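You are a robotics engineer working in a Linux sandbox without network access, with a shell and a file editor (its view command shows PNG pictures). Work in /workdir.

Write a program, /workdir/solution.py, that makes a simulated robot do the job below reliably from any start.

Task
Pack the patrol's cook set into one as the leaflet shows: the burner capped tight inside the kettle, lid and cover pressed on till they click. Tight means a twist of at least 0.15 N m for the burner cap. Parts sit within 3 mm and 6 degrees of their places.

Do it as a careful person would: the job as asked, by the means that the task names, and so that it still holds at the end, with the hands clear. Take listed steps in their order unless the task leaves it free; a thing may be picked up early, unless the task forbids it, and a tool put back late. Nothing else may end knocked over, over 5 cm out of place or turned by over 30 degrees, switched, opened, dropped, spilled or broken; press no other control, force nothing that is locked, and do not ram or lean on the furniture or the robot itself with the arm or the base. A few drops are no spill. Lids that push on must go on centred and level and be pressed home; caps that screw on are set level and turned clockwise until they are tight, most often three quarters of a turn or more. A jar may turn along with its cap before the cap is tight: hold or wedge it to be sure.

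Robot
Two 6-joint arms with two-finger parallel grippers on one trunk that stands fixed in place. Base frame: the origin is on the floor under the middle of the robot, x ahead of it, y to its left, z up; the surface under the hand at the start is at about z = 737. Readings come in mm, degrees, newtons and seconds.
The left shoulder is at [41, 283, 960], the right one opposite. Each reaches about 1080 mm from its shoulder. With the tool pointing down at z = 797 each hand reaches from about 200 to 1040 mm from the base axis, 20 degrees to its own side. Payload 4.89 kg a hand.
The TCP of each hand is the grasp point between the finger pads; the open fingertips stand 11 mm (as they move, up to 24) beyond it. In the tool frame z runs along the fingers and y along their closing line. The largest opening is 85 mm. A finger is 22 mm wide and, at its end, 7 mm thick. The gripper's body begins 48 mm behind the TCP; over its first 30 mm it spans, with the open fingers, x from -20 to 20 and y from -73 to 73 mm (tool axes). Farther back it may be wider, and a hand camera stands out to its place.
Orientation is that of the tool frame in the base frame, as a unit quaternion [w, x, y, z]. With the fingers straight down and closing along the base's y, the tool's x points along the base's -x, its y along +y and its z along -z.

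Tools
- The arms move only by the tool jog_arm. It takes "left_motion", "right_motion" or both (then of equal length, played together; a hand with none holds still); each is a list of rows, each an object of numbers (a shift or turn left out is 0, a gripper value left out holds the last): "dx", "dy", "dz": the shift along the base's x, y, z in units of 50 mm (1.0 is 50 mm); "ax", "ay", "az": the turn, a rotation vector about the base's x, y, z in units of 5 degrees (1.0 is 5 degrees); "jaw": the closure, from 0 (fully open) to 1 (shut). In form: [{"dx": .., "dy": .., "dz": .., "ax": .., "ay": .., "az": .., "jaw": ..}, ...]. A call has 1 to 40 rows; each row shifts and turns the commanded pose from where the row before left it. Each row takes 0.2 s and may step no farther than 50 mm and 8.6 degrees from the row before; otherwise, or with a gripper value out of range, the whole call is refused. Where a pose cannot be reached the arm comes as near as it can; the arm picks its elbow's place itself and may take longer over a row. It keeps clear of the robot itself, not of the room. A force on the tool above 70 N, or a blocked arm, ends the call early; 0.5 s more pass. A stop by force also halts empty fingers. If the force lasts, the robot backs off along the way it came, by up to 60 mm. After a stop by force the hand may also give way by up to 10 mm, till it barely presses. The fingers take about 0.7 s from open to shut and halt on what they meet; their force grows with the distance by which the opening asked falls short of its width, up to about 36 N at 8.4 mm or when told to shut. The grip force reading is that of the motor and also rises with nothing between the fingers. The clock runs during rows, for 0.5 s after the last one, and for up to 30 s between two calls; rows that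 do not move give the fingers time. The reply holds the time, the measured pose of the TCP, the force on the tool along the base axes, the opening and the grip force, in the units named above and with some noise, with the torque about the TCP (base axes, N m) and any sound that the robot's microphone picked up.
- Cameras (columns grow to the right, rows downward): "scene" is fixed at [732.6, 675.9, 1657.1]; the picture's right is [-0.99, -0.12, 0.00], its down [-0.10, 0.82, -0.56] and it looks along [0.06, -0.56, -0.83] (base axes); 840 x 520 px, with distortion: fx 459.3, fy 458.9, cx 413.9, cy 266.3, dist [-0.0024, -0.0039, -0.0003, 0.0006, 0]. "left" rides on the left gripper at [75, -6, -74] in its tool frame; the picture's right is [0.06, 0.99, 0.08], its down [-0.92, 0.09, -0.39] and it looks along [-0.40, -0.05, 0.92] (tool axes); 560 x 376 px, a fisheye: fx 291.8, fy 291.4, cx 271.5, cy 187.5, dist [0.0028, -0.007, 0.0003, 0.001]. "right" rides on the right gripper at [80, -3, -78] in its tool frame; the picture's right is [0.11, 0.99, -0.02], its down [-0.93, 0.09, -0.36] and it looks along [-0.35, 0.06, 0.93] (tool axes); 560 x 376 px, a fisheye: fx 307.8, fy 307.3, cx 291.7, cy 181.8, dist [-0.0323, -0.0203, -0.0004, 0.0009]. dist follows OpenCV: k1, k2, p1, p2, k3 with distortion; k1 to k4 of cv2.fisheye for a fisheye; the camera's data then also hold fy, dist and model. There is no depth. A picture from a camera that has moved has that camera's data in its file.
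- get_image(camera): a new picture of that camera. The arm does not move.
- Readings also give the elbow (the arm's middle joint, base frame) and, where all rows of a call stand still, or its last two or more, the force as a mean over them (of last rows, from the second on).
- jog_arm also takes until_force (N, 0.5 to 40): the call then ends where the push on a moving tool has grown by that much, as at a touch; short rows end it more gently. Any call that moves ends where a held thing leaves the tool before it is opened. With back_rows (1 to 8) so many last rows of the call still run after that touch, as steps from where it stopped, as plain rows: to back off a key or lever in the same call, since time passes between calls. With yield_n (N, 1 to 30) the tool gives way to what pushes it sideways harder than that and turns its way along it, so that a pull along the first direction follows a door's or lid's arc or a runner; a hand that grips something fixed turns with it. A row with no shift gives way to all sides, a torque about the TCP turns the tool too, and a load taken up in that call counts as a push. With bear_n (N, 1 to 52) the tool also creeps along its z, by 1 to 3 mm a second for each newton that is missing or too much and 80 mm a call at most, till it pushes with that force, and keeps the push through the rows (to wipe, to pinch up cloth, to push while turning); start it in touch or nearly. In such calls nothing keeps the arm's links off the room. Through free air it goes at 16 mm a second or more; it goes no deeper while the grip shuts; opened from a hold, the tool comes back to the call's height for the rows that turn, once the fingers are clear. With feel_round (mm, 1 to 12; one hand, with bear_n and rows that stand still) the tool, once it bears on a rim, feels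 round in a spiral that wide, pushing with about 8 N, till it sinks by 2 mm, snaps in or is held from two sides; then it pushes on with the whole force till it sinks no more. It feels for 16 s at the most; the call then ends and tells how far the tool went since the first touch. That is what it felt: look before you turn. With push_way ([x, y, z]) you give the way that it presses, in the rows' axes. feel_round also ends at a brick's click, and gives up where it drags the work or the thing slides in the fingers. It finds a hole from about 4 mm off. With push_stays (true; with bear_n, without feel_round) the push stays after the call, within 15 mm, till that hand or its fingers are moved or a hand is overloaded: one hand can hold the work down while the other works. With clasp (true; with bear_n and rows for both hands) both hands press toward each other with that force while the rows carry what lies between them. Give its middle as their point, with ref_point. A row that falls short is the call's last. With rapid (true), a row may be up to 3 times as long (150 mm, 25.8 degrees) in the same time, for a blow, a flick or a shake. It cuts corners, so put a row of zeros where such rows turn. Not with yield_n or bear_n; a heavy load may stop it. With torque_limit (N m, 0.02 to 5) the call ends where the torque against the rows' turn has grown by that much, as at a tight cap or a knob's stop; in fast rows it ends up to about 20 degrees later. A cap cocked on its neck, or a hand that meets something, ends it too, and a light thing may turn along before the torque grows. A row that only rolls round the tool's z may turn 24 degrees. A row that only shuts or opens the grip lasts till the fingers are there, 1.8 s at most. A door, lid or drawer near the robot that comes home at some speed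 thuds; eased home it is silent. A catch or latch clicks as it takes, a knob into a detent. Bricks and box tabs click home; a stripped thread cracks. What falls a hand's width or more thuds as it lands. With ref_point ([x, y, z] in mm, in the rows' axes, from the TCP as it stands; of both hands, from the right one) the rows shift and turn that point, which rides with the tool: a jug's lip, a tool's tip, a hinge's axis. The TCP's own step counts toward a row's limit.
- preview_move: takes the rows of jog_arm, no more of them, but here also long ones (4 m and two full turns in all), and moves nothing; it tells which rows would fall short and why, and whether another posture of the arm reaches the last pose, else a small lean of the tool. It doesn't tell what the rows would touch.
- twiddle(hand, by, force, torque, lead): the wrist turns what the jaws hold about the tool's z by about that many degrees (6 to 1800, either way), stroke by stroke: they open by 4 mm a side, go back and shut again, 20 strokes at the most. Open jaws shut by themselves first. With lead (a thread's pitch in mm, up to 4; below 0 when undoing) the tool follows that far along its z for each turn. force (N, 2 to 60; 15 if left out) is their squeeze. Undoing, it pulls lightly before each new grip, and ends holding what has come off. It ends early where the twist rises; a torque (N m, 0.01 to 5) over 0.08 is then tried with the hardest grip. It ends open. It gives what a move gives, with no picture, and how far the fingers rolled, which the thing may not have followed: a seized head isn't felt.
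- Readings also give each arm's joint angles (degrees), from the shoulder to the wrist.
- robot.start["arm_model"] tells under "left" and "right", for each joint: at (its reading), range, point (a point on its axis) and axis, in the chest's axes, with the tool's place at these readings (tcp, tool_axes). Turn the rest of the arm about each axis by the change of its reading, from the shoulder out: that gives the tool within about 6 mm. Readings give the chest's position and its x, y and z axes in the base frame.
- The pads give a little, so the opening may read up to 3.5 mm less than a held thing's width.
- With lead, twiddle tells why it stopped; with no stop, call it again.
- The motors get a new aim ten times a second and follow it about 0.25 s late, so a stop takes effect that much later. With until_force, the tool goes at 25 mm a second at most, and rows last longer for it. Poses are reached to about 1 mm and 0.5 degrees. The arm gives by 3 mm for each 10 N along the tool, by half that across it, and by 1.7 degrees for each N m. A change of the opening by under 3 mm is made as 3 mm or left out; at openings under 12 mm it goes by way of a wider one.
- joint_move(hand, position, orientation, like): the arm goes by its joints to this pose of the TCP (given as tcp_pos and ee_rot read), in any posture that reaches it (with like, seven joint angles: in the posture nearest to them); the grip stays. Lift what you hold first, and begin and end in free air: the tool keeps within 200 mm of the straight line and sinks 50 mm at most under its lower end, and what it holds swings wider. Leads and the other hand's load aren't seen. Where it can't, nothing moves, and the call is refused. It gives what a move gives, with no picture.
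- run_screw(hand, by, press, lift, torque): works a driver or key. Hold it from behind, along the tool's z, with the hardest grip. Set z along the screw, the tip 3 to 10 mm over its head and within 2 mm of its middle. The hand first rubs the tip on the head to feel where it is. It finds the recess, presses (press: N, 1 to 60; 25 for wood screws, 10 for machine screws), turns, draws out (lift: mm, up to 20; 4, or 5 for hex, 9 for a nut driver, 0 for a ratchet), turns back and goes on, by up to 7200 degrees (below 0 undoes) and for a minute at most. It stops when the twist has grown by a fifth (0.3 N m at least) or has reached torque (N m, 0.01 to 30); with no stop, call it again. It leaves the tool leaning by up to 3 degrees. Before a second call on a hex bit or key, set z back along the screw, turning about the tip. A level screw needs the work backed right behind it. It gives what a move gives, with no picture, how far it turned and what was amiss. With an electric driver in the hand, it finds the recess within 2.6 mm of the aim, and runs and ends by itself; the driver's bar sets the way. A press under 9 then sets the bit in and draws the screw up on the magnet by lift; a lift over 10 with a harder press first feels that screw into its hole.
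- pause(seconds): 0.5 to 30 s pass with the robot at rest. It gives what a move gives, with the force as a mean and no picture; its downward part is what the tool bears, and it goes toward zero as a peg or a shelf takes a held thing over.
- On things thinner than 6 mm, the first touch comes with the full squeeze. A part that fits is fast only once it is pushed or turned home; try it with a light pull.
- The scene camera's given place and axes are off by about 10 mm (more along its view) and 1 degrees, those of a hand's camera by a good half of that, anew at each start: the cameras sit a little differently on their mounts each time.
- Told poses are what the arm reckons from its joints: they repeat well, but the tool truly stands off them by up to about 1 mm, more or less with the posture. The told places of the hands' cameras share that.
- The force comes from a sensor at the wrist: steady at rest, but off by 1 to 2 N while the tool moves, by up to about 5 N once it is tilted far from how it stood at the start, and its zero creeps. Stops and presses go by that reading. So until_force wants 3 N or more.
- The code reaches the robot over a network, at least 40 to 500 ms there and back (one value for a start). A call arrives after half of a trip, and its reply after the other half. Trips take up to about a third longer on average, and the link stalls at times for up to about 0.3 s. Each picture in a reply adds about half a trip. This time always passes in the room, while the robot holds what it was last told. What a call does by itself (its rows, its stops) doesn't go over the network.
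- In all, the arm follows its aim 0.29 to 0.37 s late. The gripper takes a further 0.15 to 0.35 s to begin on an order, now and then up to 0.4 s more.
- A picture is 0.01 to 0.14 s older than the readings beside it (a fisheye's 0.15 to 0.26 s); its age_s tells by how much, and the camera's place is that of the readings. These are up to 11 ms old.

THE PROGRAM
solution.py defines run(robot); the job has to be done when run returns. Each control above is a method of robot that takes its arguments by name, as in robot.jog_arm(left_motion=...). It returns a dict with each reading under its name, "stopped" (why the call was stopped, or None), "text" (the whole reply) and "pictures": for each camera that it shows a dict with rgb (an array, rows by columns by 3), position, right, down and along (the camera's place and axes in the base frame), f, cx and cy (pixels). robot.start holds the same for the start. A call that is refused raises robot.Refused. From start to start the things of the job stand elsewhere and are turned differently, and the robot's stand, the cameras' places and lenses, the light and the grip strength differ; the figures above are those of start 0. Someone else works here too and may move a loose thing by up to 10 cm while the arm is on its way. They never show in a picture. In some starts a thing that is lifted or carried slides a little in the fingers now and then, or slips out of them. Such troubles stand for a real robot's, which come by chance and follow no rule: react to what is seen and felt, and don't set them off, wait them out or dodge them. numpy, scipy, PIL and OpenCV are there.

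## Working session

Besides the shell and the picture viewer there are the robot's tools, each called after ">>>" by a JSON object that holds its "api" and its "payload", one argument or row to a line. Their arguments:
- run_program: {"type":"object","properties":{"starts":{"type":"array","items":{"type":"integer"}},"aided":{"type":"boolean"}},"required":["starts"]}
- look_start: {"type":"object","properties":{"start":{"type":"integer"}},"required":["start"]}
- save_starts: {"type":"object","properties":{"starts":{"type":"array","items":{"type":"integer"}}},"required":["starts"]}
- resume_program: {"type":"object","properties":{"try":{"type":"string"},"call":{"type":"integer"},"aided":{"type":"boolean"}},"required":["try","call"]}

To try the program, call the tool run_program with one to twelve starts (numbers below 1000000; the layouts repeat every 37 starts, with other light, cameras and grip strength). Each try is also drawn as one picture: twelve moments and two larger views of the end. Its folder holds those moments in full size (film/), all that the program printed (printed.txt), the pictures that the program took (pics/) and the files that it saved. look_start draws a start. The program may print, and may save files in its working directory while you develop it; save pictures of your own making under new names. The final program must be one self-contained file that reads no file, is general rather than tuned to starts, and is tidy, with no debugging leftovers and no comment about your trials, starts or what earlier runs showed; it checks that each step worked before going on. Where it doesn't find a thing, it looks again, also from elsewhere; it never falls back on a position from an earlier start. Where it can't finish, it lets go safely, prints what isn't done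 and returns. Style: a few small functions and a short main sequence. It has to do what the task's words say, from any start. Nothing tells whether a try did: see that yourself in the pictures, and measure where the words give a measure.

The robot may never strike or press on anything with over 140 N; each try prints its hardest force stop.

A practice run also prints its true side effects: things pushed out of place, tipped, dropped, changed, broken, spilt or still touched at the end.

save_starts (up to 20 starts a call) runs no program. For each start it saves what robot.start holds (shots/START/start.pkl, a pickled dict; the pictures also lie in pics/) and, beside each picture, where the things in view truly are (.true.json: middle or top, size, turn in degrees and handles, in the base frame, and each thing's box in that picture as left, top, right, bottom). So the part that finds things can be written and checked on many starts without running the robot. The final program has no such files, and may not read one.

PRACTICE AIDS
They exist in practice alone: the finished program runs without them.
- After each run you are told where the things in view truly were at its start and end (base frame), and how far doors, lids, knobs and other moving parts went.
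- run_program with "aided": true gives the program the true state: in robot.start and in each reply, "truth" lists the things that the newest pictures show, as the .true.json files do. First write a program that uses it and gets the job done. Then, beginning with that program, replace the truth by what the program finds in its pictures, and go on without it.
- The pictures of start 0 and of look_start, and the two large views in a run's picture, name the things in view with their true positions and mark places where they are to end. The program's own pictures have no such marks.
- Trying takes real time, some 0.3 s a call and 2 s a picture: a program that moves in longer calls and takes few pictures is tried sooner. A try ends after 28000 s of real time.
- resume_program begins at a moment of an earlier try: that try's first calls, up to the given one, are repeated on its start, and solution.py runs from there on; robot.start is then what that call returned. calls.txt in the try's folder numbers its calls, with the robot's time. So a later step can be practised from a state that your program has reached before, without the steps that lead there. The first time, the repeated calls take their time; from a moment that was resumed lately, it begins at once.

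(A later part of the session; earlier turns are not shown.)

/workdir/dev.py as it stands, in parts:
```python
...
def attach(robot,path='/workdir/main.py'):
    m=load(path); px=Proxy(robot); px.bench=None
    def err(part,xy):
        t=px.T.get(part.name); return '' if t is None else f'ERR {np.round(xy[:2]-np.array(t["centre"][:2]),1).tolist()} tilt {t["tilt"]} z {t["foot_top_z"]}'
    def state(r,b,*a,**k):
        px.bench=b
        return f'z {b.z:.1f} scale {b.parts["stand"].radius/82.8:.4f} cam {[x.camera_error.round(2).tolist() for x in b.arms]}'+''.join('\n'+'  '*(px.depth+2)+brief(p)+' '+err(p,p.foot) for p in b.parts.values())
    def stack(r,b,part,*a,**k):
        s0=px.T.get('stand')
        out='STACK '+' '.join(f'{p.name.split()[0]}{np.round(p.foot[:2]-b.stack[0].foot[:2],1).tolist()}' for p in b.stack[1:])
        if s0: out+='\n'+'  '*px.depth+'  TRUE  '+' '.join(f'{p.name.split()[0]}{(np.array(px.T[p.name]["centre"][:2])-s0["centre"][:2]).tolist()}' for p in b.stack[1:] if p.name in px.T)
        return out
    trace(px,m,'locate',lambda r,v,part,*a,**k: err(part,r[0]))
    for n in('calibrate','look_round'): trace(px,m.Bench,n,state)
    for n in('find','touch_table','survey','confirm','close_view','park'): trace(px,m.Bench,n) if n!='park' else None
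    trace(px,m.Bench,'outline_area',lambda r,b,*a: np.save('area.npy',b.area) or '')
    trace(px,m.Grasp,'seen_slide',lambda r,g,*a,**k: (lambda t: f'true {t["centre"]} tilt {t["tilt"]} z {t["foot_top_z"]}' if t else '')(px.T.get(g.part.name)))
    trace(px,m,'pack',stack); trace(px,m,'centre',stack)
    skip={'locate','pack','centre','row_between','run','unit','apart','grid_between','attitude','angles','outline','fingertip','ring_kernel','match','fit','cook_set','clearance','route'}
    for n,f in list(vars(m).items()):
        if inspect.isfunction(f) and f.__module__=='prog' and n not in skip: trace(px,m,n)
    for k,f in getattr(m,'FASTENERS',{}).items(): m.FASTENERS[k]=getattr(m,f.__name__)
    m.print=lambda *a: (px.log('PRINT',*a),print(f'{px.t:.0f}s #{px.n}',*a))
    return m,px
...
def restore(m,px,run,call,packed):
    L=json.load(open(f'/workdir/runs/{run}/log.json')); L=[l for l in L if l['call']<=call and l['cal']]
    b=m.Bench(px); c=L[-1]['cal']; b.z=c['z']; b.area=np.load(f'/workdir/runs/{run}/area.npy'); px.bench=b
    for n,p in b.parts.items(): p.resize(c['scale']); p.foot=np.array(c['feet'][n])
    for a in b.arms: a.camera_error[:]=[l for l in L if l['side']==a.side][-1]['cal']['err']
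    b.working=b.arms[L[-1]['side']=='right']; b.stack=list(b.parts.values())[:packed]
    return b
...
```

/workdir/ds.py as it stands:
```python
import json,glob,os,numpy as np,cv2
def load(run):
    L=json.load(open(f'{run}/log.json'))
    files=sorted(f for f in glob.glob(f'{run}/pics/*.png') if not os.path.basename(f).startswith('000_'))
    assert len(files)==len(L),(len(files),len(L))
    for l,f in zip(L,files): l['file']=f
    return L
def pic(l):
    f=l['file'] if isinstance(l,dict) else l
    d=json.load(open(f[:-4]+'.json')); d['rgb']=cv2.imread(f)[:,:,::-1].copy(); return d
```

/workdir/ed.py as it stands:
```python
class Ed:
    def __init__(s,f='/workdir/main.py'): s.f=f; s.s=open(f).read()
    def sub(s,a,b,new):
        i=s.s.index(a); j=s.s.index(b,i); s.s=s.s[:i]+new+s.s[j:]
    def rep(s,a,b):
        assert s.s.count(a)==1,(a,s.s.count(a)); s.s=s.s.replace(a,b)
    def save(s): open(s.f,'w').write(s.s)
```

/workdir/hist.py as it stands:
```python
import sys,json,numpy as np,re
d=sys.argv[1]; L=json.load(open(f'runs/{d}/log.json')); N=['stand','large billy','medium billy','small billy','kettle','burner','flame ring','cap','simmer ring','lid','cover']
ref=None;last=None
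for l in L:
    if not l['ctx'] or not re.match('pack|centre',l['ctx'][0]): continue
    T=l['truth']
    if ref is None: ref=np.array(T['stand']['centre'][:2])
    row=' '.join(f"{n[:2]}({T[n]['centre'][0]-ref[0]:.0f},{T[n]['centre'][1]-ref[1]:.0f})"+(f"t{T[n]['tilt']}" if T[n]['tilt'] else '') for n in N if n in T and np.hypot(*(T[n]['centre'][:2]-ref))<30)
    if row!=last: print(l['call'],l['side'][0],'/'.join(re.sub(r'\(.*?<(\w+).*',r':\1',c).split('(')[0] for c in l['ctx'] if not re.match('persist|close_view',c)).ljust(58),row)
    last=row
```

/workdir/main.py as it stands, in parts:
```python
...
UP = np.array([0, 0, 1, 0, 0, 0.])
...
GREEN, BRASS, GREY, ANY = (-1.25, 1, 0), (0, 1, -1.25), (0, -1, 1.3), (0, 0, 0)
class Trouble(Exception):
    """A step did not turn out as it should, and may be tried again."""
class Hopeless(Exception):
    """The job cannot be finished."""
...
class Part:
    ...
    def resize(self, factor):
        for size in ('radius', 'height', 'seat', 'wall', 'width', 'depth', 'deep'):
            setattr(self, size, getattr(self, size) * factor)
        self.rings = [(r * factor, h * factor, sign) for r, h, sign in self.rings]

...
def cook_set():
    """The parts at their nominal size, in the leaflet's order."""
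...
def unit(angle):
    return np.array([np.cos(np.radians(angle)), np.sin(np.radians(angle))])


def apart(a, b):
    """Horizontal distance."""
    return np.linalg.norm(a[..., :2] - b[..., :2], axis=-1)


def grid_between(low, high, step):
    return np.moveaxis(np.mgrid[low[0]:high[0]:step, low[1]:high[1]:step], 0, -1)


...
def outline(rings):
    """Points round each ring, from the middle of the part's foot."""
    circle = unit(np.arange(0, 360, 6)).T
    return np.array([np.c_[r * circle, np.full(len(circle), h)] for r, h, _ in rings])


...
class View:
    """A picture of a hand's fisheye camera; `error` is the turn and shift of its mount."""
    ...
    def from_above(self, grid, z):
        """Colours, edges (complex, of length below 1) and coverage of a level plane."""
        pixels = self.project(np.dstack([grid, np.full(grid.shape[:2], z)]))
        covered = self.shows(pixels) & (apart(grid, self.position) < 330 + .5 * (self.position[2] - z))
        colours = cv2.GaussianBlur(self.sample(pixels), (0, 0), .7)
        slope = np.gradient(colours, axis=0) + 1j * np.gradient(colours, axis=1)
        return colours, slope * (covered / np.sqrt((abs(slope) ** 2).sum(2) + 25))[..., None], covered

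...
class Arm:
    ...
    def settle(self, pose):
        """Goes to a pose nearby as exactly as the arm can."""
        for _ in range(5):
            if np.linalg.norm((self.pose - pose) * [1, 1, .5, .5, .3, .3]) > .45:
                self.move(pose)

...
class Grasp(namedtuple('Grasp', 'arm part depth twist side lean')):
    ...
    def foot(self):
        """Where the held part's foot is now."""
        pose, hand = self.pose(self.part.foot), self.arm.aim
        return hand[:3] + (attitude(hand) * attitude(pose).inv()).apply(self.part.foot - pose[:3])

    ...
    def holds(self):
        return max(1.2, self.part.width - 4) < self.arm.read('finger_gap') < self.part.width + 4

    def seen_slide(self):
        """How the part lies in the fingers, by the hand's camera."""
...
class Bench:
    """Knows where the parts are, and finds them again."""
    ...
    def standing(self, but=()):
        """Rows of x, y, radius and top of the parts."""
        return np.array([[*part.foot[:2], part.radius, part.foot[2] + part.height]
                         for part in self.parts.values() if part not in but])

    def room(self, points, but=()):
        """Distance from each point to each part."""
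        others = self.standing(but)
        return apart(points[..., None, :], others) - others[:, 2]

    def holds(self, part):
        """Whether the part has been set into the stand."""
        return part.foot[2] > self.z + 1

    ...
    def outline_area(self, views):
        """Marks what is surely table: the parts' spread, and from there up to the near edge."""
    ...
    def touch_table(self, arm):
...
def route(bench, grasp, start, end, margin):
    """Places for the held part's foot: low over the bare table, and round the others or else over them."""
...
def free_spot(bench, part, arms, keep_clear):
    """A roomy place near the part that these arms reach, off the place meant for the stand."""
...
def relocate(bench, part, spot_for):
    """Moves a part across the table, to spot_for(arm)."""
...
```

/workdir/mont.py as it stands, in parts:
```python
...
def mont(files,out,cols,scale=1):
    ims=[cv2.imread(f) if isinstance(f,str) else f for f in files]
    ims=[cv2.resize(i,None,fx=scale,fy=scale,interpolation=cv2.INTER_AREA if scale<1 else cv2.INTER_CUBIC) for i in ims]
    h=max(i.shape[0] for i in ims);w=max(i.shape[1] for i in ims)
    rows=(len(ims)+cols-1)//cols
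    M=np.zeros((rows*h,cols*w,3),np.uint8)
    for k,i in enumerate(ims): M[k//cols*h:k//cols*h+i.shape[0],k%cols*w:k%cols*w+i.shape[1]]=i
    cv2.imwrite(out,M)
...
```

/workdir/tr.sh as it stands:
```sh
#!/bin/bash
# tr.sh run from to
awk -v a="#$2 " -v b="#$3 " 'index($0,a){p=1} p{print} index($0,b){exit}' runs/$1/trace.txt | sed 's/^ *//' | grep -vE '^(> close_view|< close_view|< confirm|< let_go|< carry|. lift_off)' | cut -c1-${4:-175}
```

View /workdir/v/m.png

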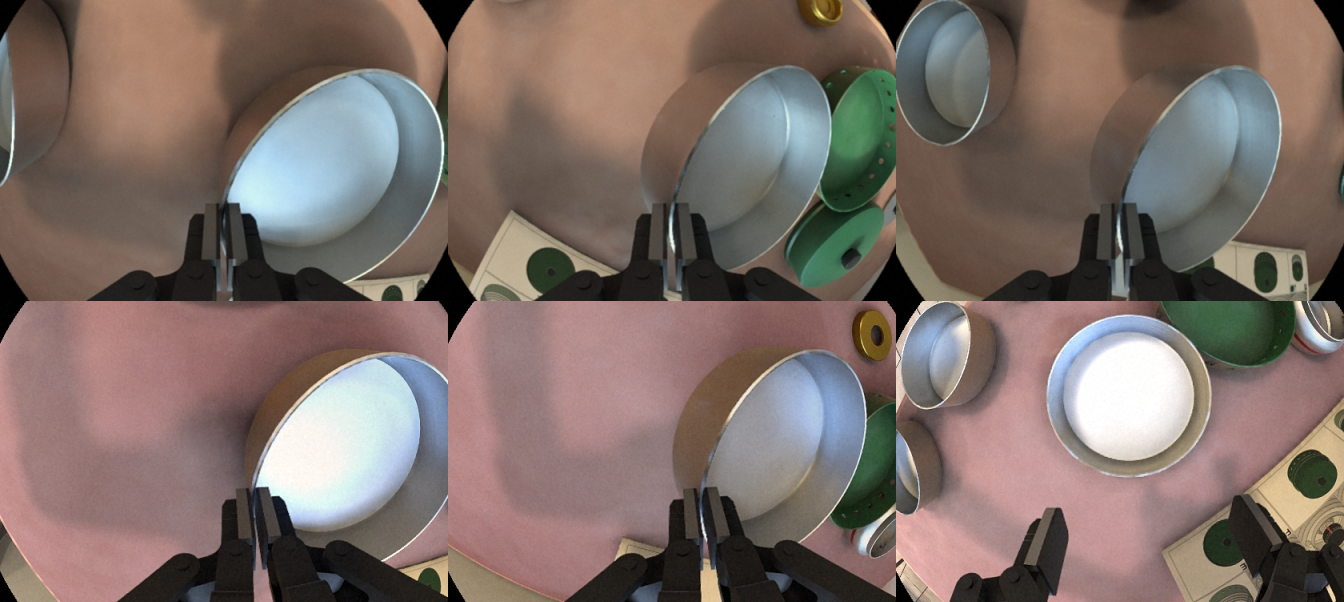

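```bash
cd /workdir && python3 summ.py 024_start125 024_start126 024_start128 024_start129 | grep -vE "STACK|^[a-z]+ (in|out) |heard|trying"; n=$(grep -n "> pack(flame" runs/024_start129/trace.txt | cut -d: -f1); sed -n "$n,+125p" runs/024_start129/trace.txt | sed 's/^ *//' | grep -E "^(< locate|. transfer|< seen|.*until_force|> confirm)" | cut -c1-165 | head -32;  python3 hist.py 024_start129 | grep -E "flame|burner" | cut -c1-170
```

```text
== runs/024_start125 nudges ['large', 'large', 'lid'] reloc ['stand']
    TRUE  large[2,0] medium[2,-1] small[0,0] kettle[1,0] burner[1,1] flame[0,2] cap[1,1] simmer[1,0] lid[1,0]
    taps [] screw ['1.00', '-1.10', '-2.60', '-3.30'] [('0.07', None), ('0.07', None), ('0.07', '13'), ('0.26', '3')]
== runs/024_start126 nudges ['lid'] reloc []
    TRUE  large[1,0] medium[0,0] small[0,0] kettle[0,0] burner[-1,1] flame[0,1] cap[0,0] simmer[0,1] lid[0,0]
    taps [] screw ['1.47', '-0.33', '-2.23', '-2.53'] [('0.07', None), ('0.07', None), ('0.07', '14'), ('0.26', '4')]
== runs/024_start128 nudges ['lid', 'lid'] reloc ['stand']
    TRUE  large[0,0] medium[1,1] small[1,0] kettle[-1,1] burner[-1,0] flame[-1,0] cap[-1,0] simmer[-1,0] lid[-1,1]
    taps [] screw ['0.83', '-0.87', '-2.67', '-2.77'] [('0.07', None), ('0.07', None), ('0.07', '8'), ('0.26', '7')]
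== runs/024_start129 nudges ['lid'] reloc ['flame', 'stand', 'lid', 'cover']
    TRUE  large[0,0] medium[0,1] small[0,2] kettle[0,1] burner[-1,4] flame[0,0] cap[-1,0] simmer[0,0] lid[0,1]
    taps [('flame', 15)] screw ['0.64', '-1.06', '-2.76', '-2.86'] [('0.07', None), ('0.07', None), ('0.07', '6'), ('0.26', '7')]
> confirm(right, <burner [796.4, -13.1, 756.5]>)
< locate [[796.43, -13.38],0.81] ERR [-0.6, -0.4] tilt 0 z [756.0, 781.0]
> confirm(right, <flame ring [652.5, -42.5, 737.6]>)
< locate [[651.72, -42.82],0.81] ERR [-0.3, 0.2] tilt 0 z [737.0, 754.0]
> transfer(Grasp(right,<flame ring [651.7, -42.8, 737.6]>,6.36,0,-1,0), [796.43, -13.38, 771.58], 0)
< locate [[651.15, -42.98],0.80] ERR [-0.8, 0.0] tilt 0 z [737.0, 754.0]
#286 653.9s R 6 [-0.0, 0.1, -13.4, 0.1, -0.0, 0.2]  {'until_force': 3.5} -> [652.1, -42.4, 770.9] F [-0.6, -0.2, 0.6] Tz 0.01 gap 43.5  
< seen_slide [0.04, -0.18, 0.77, 0.03, -0.64] true [652.0, -43.0, 746.0] tilt 0 z [737.0, 754.0]
< seen_slide [0.05, -0.24, 3.52, -0.12, -0.4] true [797.0, -14.0, 796.0] tilt 0 z [788.0, 805.0]
#299 675.8s R 14 [0.0, 0.2, -24.2, -0.0, -0.1, 0.0]  {'until_force': 3.5} -> [796.4, -13.9, 808.0] F [-0.6, -0.3, 1.3] Tz 0.03 gap 30.5 STOP stopped in row 11 (right
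#304 683.8s R 10 [-0.1, 0.2, -13.0, -0.0, -0.1, 0.0]  {'until_force': 3.5} -> [797.7, -13.7, 808.1] F [-0.3, -0.2, 1.1] Tz 0.0 gap 30.5 STOP stopped in row 7 (right 
#311 694.8s R 10 [-0.3, -0.1, -13.2, -0.0, -0.1, 0.0]  {'until_force': 3.5} -> [796.6, -11.6, 808.2] F [-0.7, 0.0, 1.6] Tz 0.02 gap 30.5 STOP stopped in row 7 (right
#314 699.7s R 10 [0.1, 0.0, -13.0, 0.0, 0.1, 0.1]  {'until_force': 3.5} -> [795.7, -12.4, 808.0] F [-0.5, -0.2, 1.2] Tz 0.02 gap 30.5 STOP stopped in row 7 (right ha
#317 705.1s R 10 [0.1, -0.0, -12.6, -0.1, -0.1, -0.2]  {'until_force': 3.5} -> [795.2, -13.3, 808.2] F [-0.6, 0.1, 1.7] Tz 0.01 gap 30.5 STOP stopped in row 7 (right
#323 714.5s R 10 [-0.1, -0.1, -13.4, 0.0, 0.1, 0.1]  {'until_force': 3.5} -> [796.1, -14.2, 808.0] F [-0.7, 0.1, 1.7] Tz 0.01 gap 30.5 STOP stopped in row 7 (right h
#330 725.3s R 10 [0.3, 0.1, -13.2, -0.2, -0.0, -0.2]  {'until_force': 3.5} -> [797.7, -14.9, 808.1] F [-1.1, -0.1, 1.4] Tz 0.0 gap 30.5 STOP stopped in row 7 (right 
#334 731.8s R 10 [0.0, -0.1, -12.9, 0.0, -0.2, 0.1]  {'until_force': 3.5} -> [798.3, -12.0, 808.0] F [-0.5, 0.1, 1.2] Tz 0.01 gap 30.5 STOP stopped in row 7 (right h
#340 741.2s R 10 [0.1, -0.0, -13.2, 0.0, -0.2, -0.1]  {'until_force': 3.5} -> [796.6, -11.0, 808.0] F [-0.6, 0.3, 1.9] Tz 0.02 gap 30.5 STOP stopped in row 6 (right 
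#343 746.3s R 10 [0.2, 0.1, -13.0, -0.0, 0.1, -0.1]  {'until_force': 3.5} -> [795.1, -11.1, 808.3] F [-0.5, 0.2, 1.5] Tz 0.02 gap 30.5 STOP stopped in row 7 (right h
#346 751.4s R 10 [-0.1, -0.0, -12.9, 0.0, -0.1, 0.1]  {'until_force': 3.5} -> [794.5, -12.8, 808.0] F [-0.2, 0.2, 1.6] Tz 0.0 gap 30.5 STOP stopped in row 7 (right h
#349 756.0s R 10 [-0.0, -0.1, -12.9, 0.0, -0.1, 0.1]  {'until_force': 3.5} -> [794.1, -14.7, 812.0] F [-0.7, 0.1, 1.6] Tz 0.02 gap 0.0 STOP stopped in row 5 (right h
#352 760.8s R 11 [-0.1, 0.1, -16.8, 0.0, -0.1, -0.1]  {'until_force': 3.5} -> [795.9, -15.9, 812.1] F [-0.6, 0.0, 1.6] Tz 0.0 gap 0.0 STOP stopped in row 4 (right ha
#357 768.3s R 11 [0.2, 0.1, -17.0, 0.0, 0.0, -0.1]  {'until_force': 3.5} -> [798.3, -15.4, 812.0] F [-0.5, -0.2, 1.0] Tz 0.02 gap 0.0 STOP stopped in row 5 (right ha
#364 778.9s R 11 [0.3, 0.1, -16.9, 0.0, 0.0, 0.2]  {'until_force': 3.5} -> [799.1, -14.3, 812.0] F [-0.9, 0.2, 1.3] Tz 0.01 gap 0.0 STOP stopped in row 5 (right hand
263 l pack/transfer:burner/lower:burner/seen_slide:burner        st(0,0) la(0,0) me(0,0) sm(0,-1) ke(0,0) bu(1,-1)
273 l pack/confirm:burner                                        st(0,0) la(0,0) me(0,0) sm(0,-1) ke(0,0) bu(1,0)
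295 r pack/transfer:flame/lower:flame/seen_slide:flame           st(0,0) la(0,0) me(0,0) sm(0,-1) ke(0,0) bu(1,0) fl(1,-1)
370 r pack/sits_home:flame/lay_fingers_on:flame/confirm:flame    st(0,0) la(0,0) me(0,0) sm(1,0) ke(0,3) bu(1,5) fl(2,6)
```

```bash
cd /workdir && cat > /tmp/e.py <<'E'
import sys; sys.path.insert(0,'/workdir')
from ed import Ed
e=Ed()
for a in ("(73.1, 5.3, -1)]","(67.3, 5.3, -1)]","(61.5, 5.3, -1)]"): e.rep(a,a+", drop=6")
e.s=e.s.replace("3, 6.5, 16, GREY","3, 12.5, 16, GREY")
e.rep("""    lifted = np.r_[part.foot[:2], bench.z + 95]
    for lean""","""    lifted = np.r_[part.foot[:2], bench.z + 95]
    if part.wall and bench.holds(part):
        depth -= part.drop
    for lean""")
e.sub("def route(","    part, vias =",'''def route(bench, grasp, start, end, margin):
    """Places for the held part's foot: low over the bare table, and round the others or else over them."""
    def heights(points):
        gaps = np.maximum(bench.room(points, but=[part]) - part.radius - margin, 0)
        tops = bench.standing(but=[part])[:, 3] - gaps * (1 - grasp.lean / 60)
        sag = .45 * part.wall
        return tops.max(-1, initial=bench.z) + margin + sag

''')
e.sub("""    if not grasp.holds():
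        raise Trouble('it slipped out')""","        aim = pose + np.r_[aside","""    slide = grasp.seen_slide() - misjudged
    if np.linalg.norm(slide * [1, 1, 0, part.radius / 57, part.radius / 57]) < 1.6:
        slide = np.array([0, 0, max(slide[2], 0), 0, 0])
    pose = grasp.pose(foot, slide)
    for aside in [(0, 0), *1.2 * unit(np.arange(0, 360, 60)).T, *2.4 * unit(np.arange(30, 360, 45)).T]:
        if not grasp.holds():
            raise Trouble('it slipped out')
""")
e.rep("""            if part.drop:
                return sits_home""","""            if part.drop and not part.wall:
                return sits_home""")
e.save()
E
python3 /tmp/e.py && python3 -c "import main"
```

```text
(no output)
```

>>> {"api": "run_program", "payload": {
  "starts": [127,130,131,132,133,134],
  "aided": true
}}

```text
start 127: the program ran to its end; ended at 995 s after 463 calls; force stops 0; side effects: none; picture: runs/025_start127/film.png
truly, at the start (base frame, mm): cooker stand middle [765.0, 4.0, 762.0], turned -100.0 degrees; large billy middle [776.0, -236.0, 764.0], turned -5.0 degrees; medium billy middle [584.0, -323.0, 766.0], turned -6.0 degrees; small billy middle [557.0, -125.0, 768.0], turned -152.0 degrees; camp kettle middle [820.0, 266.0, 768.0], turned 55.0 degrees; spirit burner middle [611.0, 559.0, 750.0], turned -156.0 degrees; flame ring middle [681.0, 363.0, 746.0], turned 0.0 degrees; simmer ring middle [614.0, 88.0, 744.0], turned -139.0 degrees; burner cap middle [557.0, 10.0, 747.0], turned -167.0 degrees; camp kettle lid middle [871.0, 420.0, 748.0], turned -96.0 degrees; cooker cover middle [620.0, 246.0, 776.0], turned 174.0 degrees
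truly, at the end (base frame, mm): cooker stand middle [765.0, 4.0, 762.0], turned -100.0 degrees; large billy middle [766.0, 4.0, 768.0], turned 6.0 degrees; cooker cover middle [765.0, 4.0, 819.0], turned 157.0 degrees
289s #126 medium billy: stopped in row 8 (right hand): the held thing left the tool; the commanded pose is now the measured one; trying again
344s #158 medium billy: the medium billy was not where it had been; trying again
END calls 463 pictures 123 time 995 cpu 60

start 130: the program ran to its end; ended at 990 s after 474 calls; force stops 0; side effects: none; picture: runs/025_start130/film.png
truly, at the start (base frame, mm): cooker stand middle [734.0, 3.0, 763.0], turned -79.0 degrees; large billy middle [814.0, -193.0, 765.0], turned -104.0 degrees; medium billy middle [764.0, -451.0, 767.0], turned 137.0 degrees; small billy middle [616.0, -281.0, 769.0], turned 75.0 degrees; camp kettle middle [599.0, 221.0, 769.0], turned 98.0 degrees; spirit burner middle [566.0, 15.0, 751.0], turned 94.0 degrees; flame ring middle [515.0, 377.0, 747.0], turned 92.0 degrees; simmer ring middle [586.0, 435.0, 745.0], turned -78.0 degrees; burner cap middle [576.0, 336.0, 748.0], turned -84.0 degrees; camp kettle lid middle [712.0, 411.0, 750.0], turned 19.0 degrees; cooker cover middle [792.0, 209.0, 776.0], turned -89.0 degrees
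truly, at the end (base frame, mm): cooker stand middle [734.0, 3.0, 763.0], turned -79.0 degrees; large billy middle [732.0, 4.0, 768.0], turned -89.0 degrees; cooker cover middle [734.0, 3.0, 819.0], turned -106.0 degrees
258s #108 medium billy: the medium billy was not where it had been; trying again
723s #330 simmer ring: stopped in row 11 (left hand): the held thing left the tool; the commanded pose is now the measured one; trying again
775s #361 simmer ring: the simmer ring was not where it had been; trying again
END calls 474 pictures 134 time 990 cpu 66

start 131: the program ran to its end; ended at 946 s after 412 calls; force stops 0; side effects: none; picture: runs/025_start131/film.png
truly, at the start (base frame, mm): cooker stand middle [939.0, 26.0, 767.0], turned 117.0 degrees; large billy middle [879.0, -417.0, 769.0], turned 104.0 degrees; medium billy middle [675.0, 182.0, 771.0], turned 145.0 degrees; small billy middle [914.0, -169.0, 773.0], turned 103.0 degrees; camp kettle middle [749.0, -241.0, 773.0], turned 64.0 degrees; spirit burner middle [824.0, 97.0, 756.0], turned -25.0 degrees; flame ring middle [658.0, 355.0, 752.0], turned 174.0 degrees; simmer ring middle [684.0, -68.0, 751.0], turned -86.0 degrees; burner cap middle [620.0, 453.0, 754.0], turned 160.0 degrees; camp kettle lid middle [907.0, 474.0, 755.0], turned -172.0 degrees; cooker cover middle [899.0, 239.0, 780.0], turned -106.0 degrees
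truly, at the end (base frame, mm): cooker stand middle [796.0, -28.0, 767.0], turned 111.0 degrees; large billy middle [796.0, -28.0, 773.0], turned 133.0 degrees; cooker cover middle [796.0, -28.0, 821.0], turned -125.0 degrees
END calls 412 pictures 104 time 946 cpu 42

start 132: the program ran to its end; ended at 1081 s after 479 calls; force stops 0; side effects: none; picture: runs/025_start132/film.png
truly, at the start (base frame, mm): cooker stand middle [795.0, -138.0, 771.0], turned -102.0 degrees; large billy middle [823.0, -362.0, 773.0], turned -91.0 degrees; medium billy middle [667.0, 61.0, 775.0], turned -6.0 degrees; small billy middle [578.0, -499.0, 777.0], turned -98.0 degrees; camp kettle middle [639.0, -334.0, 777.0], turned -18.0 degrees; spirit burner middle [713.0, 185.0, 760.0], turned -114.0 degrees; flame ring middle [581.0, -40.0, 756.0], turned -123.0 degrees; simmer ring middle [611.0, -130.0, 754.0], turned -41.0 degrees; burner cap middle [802.0, 377.0, 757.0], turned -96.0 degrees; camp kettle lid middle [934.0, 291.0, 758.0], turned -178.0 degrees; cooker cover middle [840.0, 95.0, 784.0], turned -90.0 degrees
truly, at the end (base frame, mm): cooker stand middle [752.0, -94.0, 771.0], turned -99.0 degrees; large billy middle [752.0, -94.0, 776.0], turned -67.0 degrees; cooker cover middle [752.0, -94.0, 825.0], turned -105.0 degrees
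END calls 479 pictures 110 time 1081 cpu 42

start 133: the program ran to its end; ended at 1074 s after 540 calls; force stops 0; side effects: none; picture: runs/025_start133/film.png
truly, at the start (base frame, mm): cooker stand middle [823.0, 118.0, 769.0], turned 12.0 degrees; large billy middle [926.0, -139.0, 771.0], turned -69.0 degrees; medium billy middle [777.0, -297.0, 773.0], turned 124.0 degrees; small billy middle [717.0, -121.0, 775.0], turned 77.0 degrees; camp kettle middle [783.0, 349.0, 775.0], turned 165.0 degrees; spirit burner middle [550.0, 345.0, 757.0], turned 23.0 degrees; flame ring middle [499.0, 442.0, 754.0], turned 35.0 degrees; simmer ring middle [624.0, 376.0, 752.0], turned -68.0 degrees; burner cap middle [658.0, 63.0, 755.0], turned 166.0 degrees; camp kettle lid middle [686.0, 535.0, 756.0], turned -23.0 degrees; cooker cover middle [619.0, 218.0, 782.0], turned 104.0 degrees
truly, at the end (base frame, mm): cooker stand middle [788.0, 46.0, 769.0], turned 6.0 degrees; large billy middle [787.0, 47.0, 775.0], turned -54.0 degrees; cooker cover middle [788.0, 46.0, 825.0], turned 93.0 degrees
591s #299 cap: the cap was not where it had been; trying again
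803s #387 simmer ring: stopped in row 13 (left hand): the held thing left the tool; the commanded pose is now the measured one; trying again
851s #418 simmer ring: the simmer ring was not where it had been; trying again
END calls 540 pictures 138 time 1074 cpu 56

start 134: the program ran to its end; ended at 843 s after 328 calls; force stops 0; side effects: none; picture: runs/025_start134/film.png
truly, at the start (base frame, mm): cooker stand middle [785.0, -247.0, 770.0], turned -95.0 degrees; large billy middle [666.0, -31.0, 772.0], turned 168.0 degrees; medium billy middle [578.0, -551.0, 774.0], turned -104.0 degrees; small billy middle [626.0, -392.0, 776.0], turned -108.0 degrees; camp kettle middle [806.0, -466.0, 776.0], turned 55.0 degrees; spirit burner middle [637.0, -249.0, 758.0], turned 20.0 degrees; flame ring middle [734.0, 77.0, 754.0], turned 77.0 degrees; simmer ring middle [575.0, -201.0, 752.0], turned -172.0 degrees; burner cap middle [708.0, 167.0, 756.0], turned 138.0 degrees; camp kettle lid middle [924.0, 124.0, 757.0], turned 3.0 degrees; cooker cover middle [852.0, -18.0, 784.0], turned -87.0 degrees
truly, at the end (base frame, mm): cooker stand middle [785.0, -247.0, 770.0], turned -95.0 degrees; large billy middle [674.0, -28.0, 772.0], turned 168.0 degrees; medium billy middle [578.0, -551.0, 774.0], turned -104.0 degrees; small billy middle [626.0, -392.0, 776.0], turned -108.0 degrees; camp kettle middle [806.0, -466.0, 776.0], turned 55.0 degrees; spirit burner middle [637.0, -249.0, 758.0], turned 20.0 degrees; flame ring middle [734.0, 76.0, 754.0], turned 77.0 degrees; simmer ring middle [575.0, -201.0, 752.0], turned -172.0 degrees; burner cap middle [708.0, 167.0, 756.0], turned 138.0 degrees; camp kettle lid middle [924.0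, 124.0, 757.0], turned 3.0 degrees; cooker cover middle [852.0, -18.0, 784.0], turned -87.0 degrees
231s #81 large billy: it came to rest 17 mm off its height; trying again
298s #109 large billy: it came to rest 18 mm off its height; trying again
368s #138 large billy: it came to rest 16 mm off its height; trying again
449s #171 large billy: it came to rest 56 mm off its height; trying again
520s #196 large billy: it came to rest 17 mm off its height; trying again
583s #220 large billy: it came to rest 16 mm off its height; trying again
642s #245 large billy: it came to rest 57 mm off its height; trying again
707s #273 large billy: it came to rest 55 mm off its height; trying again
770s #299 large billy: it came to rest 57 mm off its height; trying again
829s #323 large billy: it came to rest 57 mm off its height; trying again
834s #325 Stopped: the large billy would not go to its place. Not packed: large billy, medium billy, small billy, kettle, burner, flame ring, cap, simmer ring, lid, cover.
END calls 328 pictures 72 time 843 cpu 42
```

```bash
cd /workdir && python3 summ.py 025 | grep -vE "STACK|^[a-z]+ (in|out) |heard|trying" | cut -c1-150; python3 t_slide.py 025 | grep -E "^0" | grep -v start134; python3 t_wall.py 025 | grep billy | cut -c1-100; ./tr.sh 025_start134 55 81 190 | grep -E "^(. relocate|. transfer|< seen|.*until_force|< choose)"
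```

```text
== runs/025_start127 nudges ['large', 'large', 'small'] reloc []
    TRUE  large[1,0] medium[0,-1] small[1,0] kettle[1,1] burner[0,1] flame[1,1] cap[0,1] simmer[1,1] lid[1,1]
    taps [('large', 2), ('medium', 2), ('small', 2), ('kettle', 2)] screw ['0.75', '-0.95', '-2.45'] [('0.07', None), ('0.07', '40'), ('0.26', '8')]
     medium billy: stopped in row 8 (right hand): the held thing left the tool; the commanded pose is now the measured one; tryin
== runs/025_start130 nudges [] reloc []
    TRUE  large[-2,1] medium[0,1] small[0,0] kettle[0,1] burner[1,1] flame[1,1] cap[1,1] simmer[0,0] lid[0,1]
    taps [('medium', 2)] screw ['0.20', '-1.30', '-3.20'] [('0.07', None), ('0.07', '39'), ('0.26', '7')]
== runs/025_start131 nudges ['large', 'small', 'lid'] reloc ['stand']
    TRUE  large[0,0] medium[0,-1] small[0,0] kettle[0,0] burner[0,-1] flame[0,-1] cap[0,-1] simmer[0,-1] lid[0,0]
    taps [] screw ['0.64', '-1.06', '-2.66', '-2.76'] [('0.07', None), ('0.07', None), ('0.07', '6'), ('0.26', '7')]
== runs/025_start132 nudges ['lid'] reloc ['stand']
    TRUE  large[1,0] medium[1,1] small[1,-1] kettle[1,0] burner[1,-1] flame[2,-1] cap[1,-1] simmer[2,-1] lid[1,0]
    taps [('stand', 2)] screw ['1.76', '-0.14', '-1.64', '-2.54', '-2.74', '-2.74'] [('0.07', None), ('0.07', None), ('0.07', '23'), ('0.26', None), (
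== runs/025_start133 nudges ['large', 'medium', 'small'] reloc ['stand']
    TRUE  large[0,0] medium[0,0] small[0,1] kettle[-1,0] burner[0,-1] flame[0,-1] cap[0,-1] simmer[-1,0] lid[-1,0]
    taps [] screw ['0.75', '-0.95', '-2.65', '-3.05'] [('0.07', None), ('0.07', None), ('0.07', '6'), ('0.26', '4')]
== runs/025_start134 nudges [] reloc ['large']
    taps [('large', 2), ('large', 2), ('large', 2), ('large', 2), ('large', 2), ('large', 2), ('large', 2), ('large', 2), ('large', 2), ('large', 2), 
     Stopped: the large billy would not go to its place. Not packed: large billy, medium billy, small billy, kettle, burner, flam
025_start127 large billy  lean 0 seen [-0.3 -0.2 -0.7  1.5  0.1] 2.1 true [ 0.2 -0.5  2.5] 1 
025_start127 medium billy lean 0 seen [-0.2 -0.3  1.1  1.4  0.2] 1.9 true [0.8 0.1 2.9] 2 
025_start127 burner       lean 0 seen [ 0.1  1.  -0.9 -0.   1.6] 1.3 true [0.6 0.7 0.9] 0 
025_start130 medium billy lean 0 seen [-0.2 -0.2 -2.6 -1.9  0.8] 2.9 true [ 0.1 -0.   1.1] 1 
025_start130 kettle       lean 0 seen [-0.   0.1  0.6  0.7  0.1] 0.8 true [ 0.1 -0.   1.7] 1 
025_start132 large billy  lean 0 seen [-0.1 -0.3  0.2  0.8 -0. ] 1.1 true [ 0.8 -0.8  1.7] 1 
025_start132 small billy  lean 0 seen [ 0.  -0.   0.3  0.5  0.1] 0.6 true [ 1. -0.  2.] 1 
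025_start132 lid          lean 0 seen [-0.  -0.2 -1.3  1.2 -0.2] 1.2 true [-0.1 -0.4 -1.6] 2 
025_start133 stand        lean 0 seen [-0.3  0.1  0.3 -0.9 -0.2] 1.3 true [-0.1 -0.1  1.2] 1 
025_start133 large billy  lean 0 seen [-0.1 -0.6  0.1  1.6 -0.4] 2.2 true [ 0.5 -0.2  2.1] 2 
025_start133 medium billy lean 0 seen [-0.   0.   0.2  1.  -0.1] 1.3 true [-0.1  0.   1.7] 1 
('large billy', 'nudge')       4 mean [ -0.3   74.97 780.77] std [ 0.66  0.43 12.21] max off 797.3 [
('large billy', 'transfer')    5 mean [-0.15 73.65  1.26] std [0.43 0.38 0.42] max off 1.8 [74.32 73
('medium billy', 'nudge')      1 mean [  0.25  69.11 788.33] std [0. 0. 0.] max off 788.3 [69.11]
('medium billy', 'transfer')   5 mean [-0.13 68.02  1.12] std [0.54 0.5  0.53] max off 2.0 [68.67 68
('small billy', 'nudge')       3 mean [ -0.31  63.22 785.31] std [ 0.25  0.07 12.96] max off 798.6 [
('small billy', 'transfer')    5 mean [-0.69 61.93  1.44] std [0.35 0.3  0.56] max off 2.0 [62.14 62
> transfer(Grasp(right,<large billy [666.0, -30.8, 745.7]>,16.38,0,-1,0), [690.0, 32.5, 745.75])
#59 177.7s R 10 [0.1, 0.2, -23.6, 0.0, 0.0, -0.0]  {'until_force': 3.5} -> [695.0, -102.4, 805.7] F [1.0, 0.8, 0.6] Tz 0.03 gap 16.4  
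< seen_slide [0.46, 0.45, 0.44, -0.42, 0.03] true [666.0, -31.0, 772.0] tilt 0 z [745.0, 799.0]
< seen_slide [0.3, 0.16, 0.43, -0.07, -0.01] true [689.0, 32.0, 898.0] tilt 0 z [870.0, 925.0]
#68 199.2s R 40 [0.1, -0.0, -99.0, 0.0, -0.1, -0.0]  {'until_force': 3.5} -> [722.9, -37.0, 831.3] F [1.1, 0.4, -1.9] Tz 0.01 gap 2.8  
#69 201.1s R 17 [0.0, -0.0, -31.9, 0.0, -0.0, -0.0]  {'until_force': 3.5} -> [723.4, -36.5, 823.4] F [-0.2, 0.3, -0.8] Tz 0.02 gap 2.8 STOP stopped in row 6 (right hand): the force on the to
< seen_slide [0.38, 0.08, 0.33, 0.15, -0.16] true [665.0, -32.0, 917.0] tilt 1 z [888.0, 945.0]
#78 223.2s R 40 [0.2, -0.1, -98.9, -0.0, 0.0, -0.1]  {'until_force': 3.5} -> [695.3, -102.3, 851.8] F [0.7, 0.6, -2.2] Tz 0.02 gap 2.8  
#79 228.5s R 25 [0.1, -0.1, -51.6, -0.0, 0.0, -0.0]  {'until_force': 3.5} -> [695.2, -102.2, 806.0] F [0.3, 1.1, -1.4] Tz 0.0 gap 2.8 STOP stopped in row 23 (right hand): the force on the to
```

```bash
cd /workdir && cat > t_area.py <<'E'
import sys,json,numpy as np,cv2,main as m
from ds import load,pic
def top(d,size=1.6):
    L=load(d); cal={s:[x for x in L if x['cal'] and x['side']==s][-1]['cal'] for s in('left','right')}
    V=[m.View(pic(l),np.array(cal[l['side']]['err'])) for l in L[:12]]
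    G=m.grid_between((250,-900),(1300,900),2.5); c,_,w=zip(*(v.from_above(G,cal['left']['z']) for v in V))
    w=[k/(1+(m.apart(G,v.position)/150)**6) for k,v in zip(w,V)]
    im=sum(a*b[...,None] for a,b in zip(c,w))/(sum(w)[...,None]+1e-9); A=np.load(d+'/area.npy')
    if A.shape[1]==3: im[abs((G@A[:,:2].T+A[:,2]).max(2))<2]=(255,0,0)
    for s in(-1,1): im[abs(m.apart(G,np.array([41,283*s]))-865)<1.3]=(0,0,255)
    return np.uint8(np.clip(im,0,255))[::-1,::-1,::-1]
if __name__=='__main__':
    from mont import mont
    mont([top('runs/'+a) for a in sys.argv[1:]],'v/m.png',2)
E
python3 t_area.py 025_start134 025_start133
```

```text
(no output)
```

View /workdir/v/m.png

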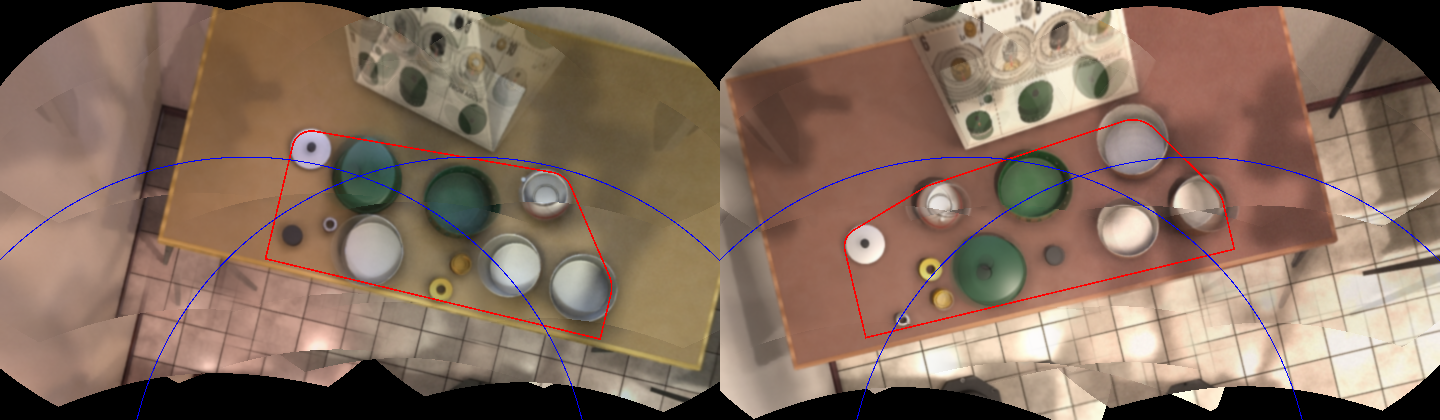

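```bash
cd /workdir && cat > /tmp/e.py <<'E'
import sys; sys.path.insert(0,'/workdir')
from ed import Ed
e=Ed()
e.sub("    def outline_area(","    def touch_table(",'''    def outline_areas(self, views):
        """Marks what is surely table: the parts' spread, and from there up to the near edge and the ends."""
        def votes(angle, span=200):
            before = (rims @ unit(angle)).min() + 10 - self.GRID @ unit(angle)
            return np.histogram(before, span // 5, (0, span), weights=(lines * np.exp(-2j * np.radians(angle))).real)[0]

        def to_edge(points, angle, span=200):
            edge = (rims @ unit(angle)).min() - max(5 * votes(angle, span).argmax() - 35, 0)
            return np.vstack([points, points - np.outer(points @ unit(angle) - edge, unit(angle))])

        _, edges, covered = zip(*(view.from_above(self.GRID, self.z) for view in views))
        lines = sum((edge ** 2).sum(2) for edge in edges) / (sum(covered) + 1)
        rims = np.vstack([outline([(r, 0, 0)])[0, :, :2] + [x, y] for x, y, r, _ in self.standing()])
        ahead = max(np.arange(-40, 40, .25), key=lambda angle: votes(angle).max())
        middle = to_edge(rims, ahead)
        lines *= self.GRID @ unit(ahead) > (middle @ unit(ahead)).min()
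        ends = [to_edge(middle[middle @ unit(angle) < (rims @ unit(angle)).min() + 200], angle, 300)
                for angle in (ahead - 90, ahead + 90)]
        self.areas = [ConvexHull(points).equations for points in (middle, *ends)]

    def spots(self, radius):
        """Places where a thing of this radius stands wholly on the table."""
        points = self.GRID[::3, ::3].reshape(-1, 2)
        return points[np.min([(points @ area[:, :2].T + area[:, 2]).max(1) for area in self.areas], 0) < 2 - radius]

''')
e.rep("self.outline_area(views)","self.outline_areas(views)")
e.rep("self.area = None","self.areas = []")
e.save()
E
python3 /tmp/e.py; sed -i "s/'outline_area',lambda r,b,\*a: np.save('area.npy',b.area)/'outline_areas',lambda r,b,*a: np.savez('area.npz',*b.areas)/; s/b.area=np.load(f'\/workdir\/runs\/{run}\/area.npy')/b.areas=list(np.load(f'\/workdir\/runs\/{run}\/area.npz').values())/" dev.py
cat > t_area.py <<'E'
import sys,json,glob,numpy as np,cv2,main as m
from ds import load,pic
def top(d):
    L=load(d); cal={s:[x for x in L if x['cal'] and x['side']==s][-1]['cal'] for s in('left','right')}
    V=[m.View(pic(l),np.array(cal[l['side']]['err'])) for l in L[:12]]; c=cal['left']
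    b=m.Bench.__new__(m.Bench); b.z=c['z']; b.parts={p.name:p for p in m.cook_set()}
    for n,p in b.parts.items(): p.resize(c['scale']); p.foot=np.array(L[13]['cal']['feet'][n])
    b.outline_areas(V)
    G=m.grid_between((250,-950),(1300,950),5); c,_,w=zip(*(v.from_above(G,b.z) for v in V))
    w=[k/(1+(m.apart(G,v.position)/150)**6) for k,v in zip(w,V)]
    im=sum(a*b[...,None] for a,b in zip(c,w))/(sum(w)[...,None]+1e-9)
    im[abs(np.min([(G@A[:,:2].T+A[:,2]).max(2) for A in b.areas],0))<3]=(255,0,0)
    im=np.uint8(np.clip(im,0,255))[::-1,::-1,::-1].copy(); cv2.putText(im,d[-3:],(3,15),0,.5,(255,255,255)); return im
if __name__=='__main__':
    from mont import mont
    D={d[-3:]:d for d in sorted(sum((glob.glob(f'runs/{a}*') for a in sys.argv[1:]),[]))}
    mont([top(d) for d in D.values()],'v/m.png',4)
E
python3 t_area.py 018 019 021 024 025; python3 hist.py 025_start130 | head -5 | cut -c1-150; grep -A14 "> centre(large" runs/025_start130/trace.txt | grep "< locate"
```

```text
56 r pack/confirm:stand                                         st(0,0)
66 r pack/transfer:large/lower:large/seen_slide:large           st(0,0) la(1,2)t1
76 r pack/confirm:large                                         st(0,0) la(0,0)
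123 r pack/transfer:medium/lower:medium/seen_slide:medium        st(0,0) la(0,0) me(1,1)t1
135 r pack/confirm:medium                                        st(0,0) la(-2,1) me(0,1)
      < locate [[734.09, 3.68],0.71] ERR [0.1, 0.7] tilt 0 z [738.0, 787.0]
      < locate [[734.65, 3.28],0.64] ERR [0.6, 0.3] tilt 0 z [742.0, 795.0]
```

View /workdir/v/m.png

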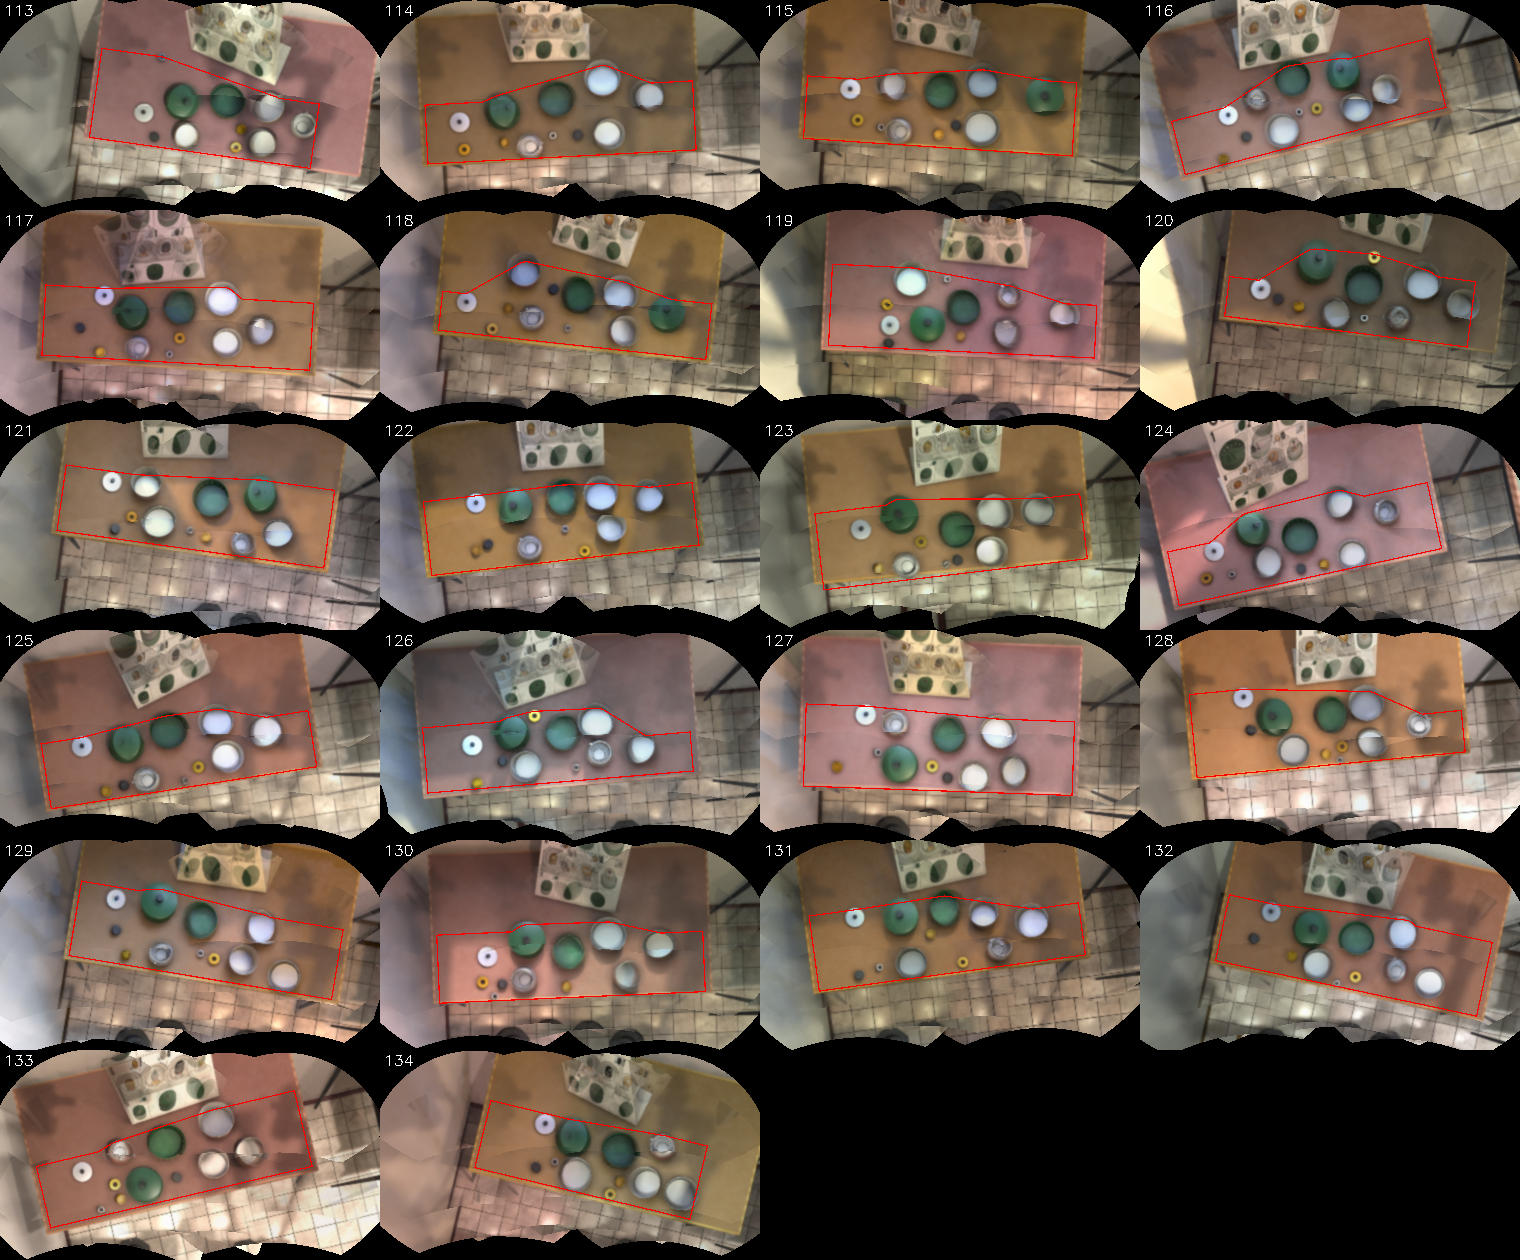

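```bash
cd /workdir && cat > /tmp/e.py <<'E'
import sys; sys.path.insert(0,'/workdir')
from ed import Ed
e=Ed()
e.s=e.s.replace("drop=6)","drop=7)")
e.rep("""    if np.linalg.norm(slide * [1, 1, 0, part.radius / 57, part.radius / 57]) < 1.6:
        slide = np.array([0, 0, max(slide[2], 0), 0, 0])
    pose = grasp.pose(foot, slide)
""","""    if np.linalg.norm(slide * [1, 1, 0, part.radius / 57, part.radius / 57]) < 1.6:
        slide *= UP[:5]
    slide[2] = max(slide[2], 0)
    pose = grasp.pose(foot, slide)
""")
e.rep("""            return arm.settle(aim + UP * (height + drop + .3)) if part.wall else None
""","""            if part.wall:
                swing = .19 * drop * grasp.side * unit(aim[3] + 90)   # a pot that is let go lands nearer the hand
                arm.settle(aim + np.r_[-swing, height + drop + .3, 0, 0, 0])
            return
""")
e.sub("    spots = bench.spots(part.radius)\n    gap =","def relocate(","""    spots = bench.spots(max(part.radius, 45))
    gap = np.minimum(bench.room(spots, but=[part]).min(1), apart(spots, keep_clear) - 85) - part.radius
    beyond_reach = np.maximum(abs(apart(spots, arm.base) - 650) - 200, 0)
    best = (apart(spots, part.foot) + 8 * np.maximum(45 - gap, 0) + 1e4 * (gap < 10) + 30 * beyond_reach).argmin()
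    if gap[best] < 10:
        raise Hopeless(f'there is no room to set the {part.name} down')
    return np.r_[spots[best], bench.z]


""")
e.rep("def free_spot(bench, part, arms, keep_clear):","def free_spot(bench, part, arm, keep_clear):")
e.rep("that these arms reach","that this arm reaches")
e.s=e.s.replace("part, [arm], ","part, arm, ")
e.save()
E
python3 /tmp/e.py && python3 -c "import main"
```

```text
(no output)
```

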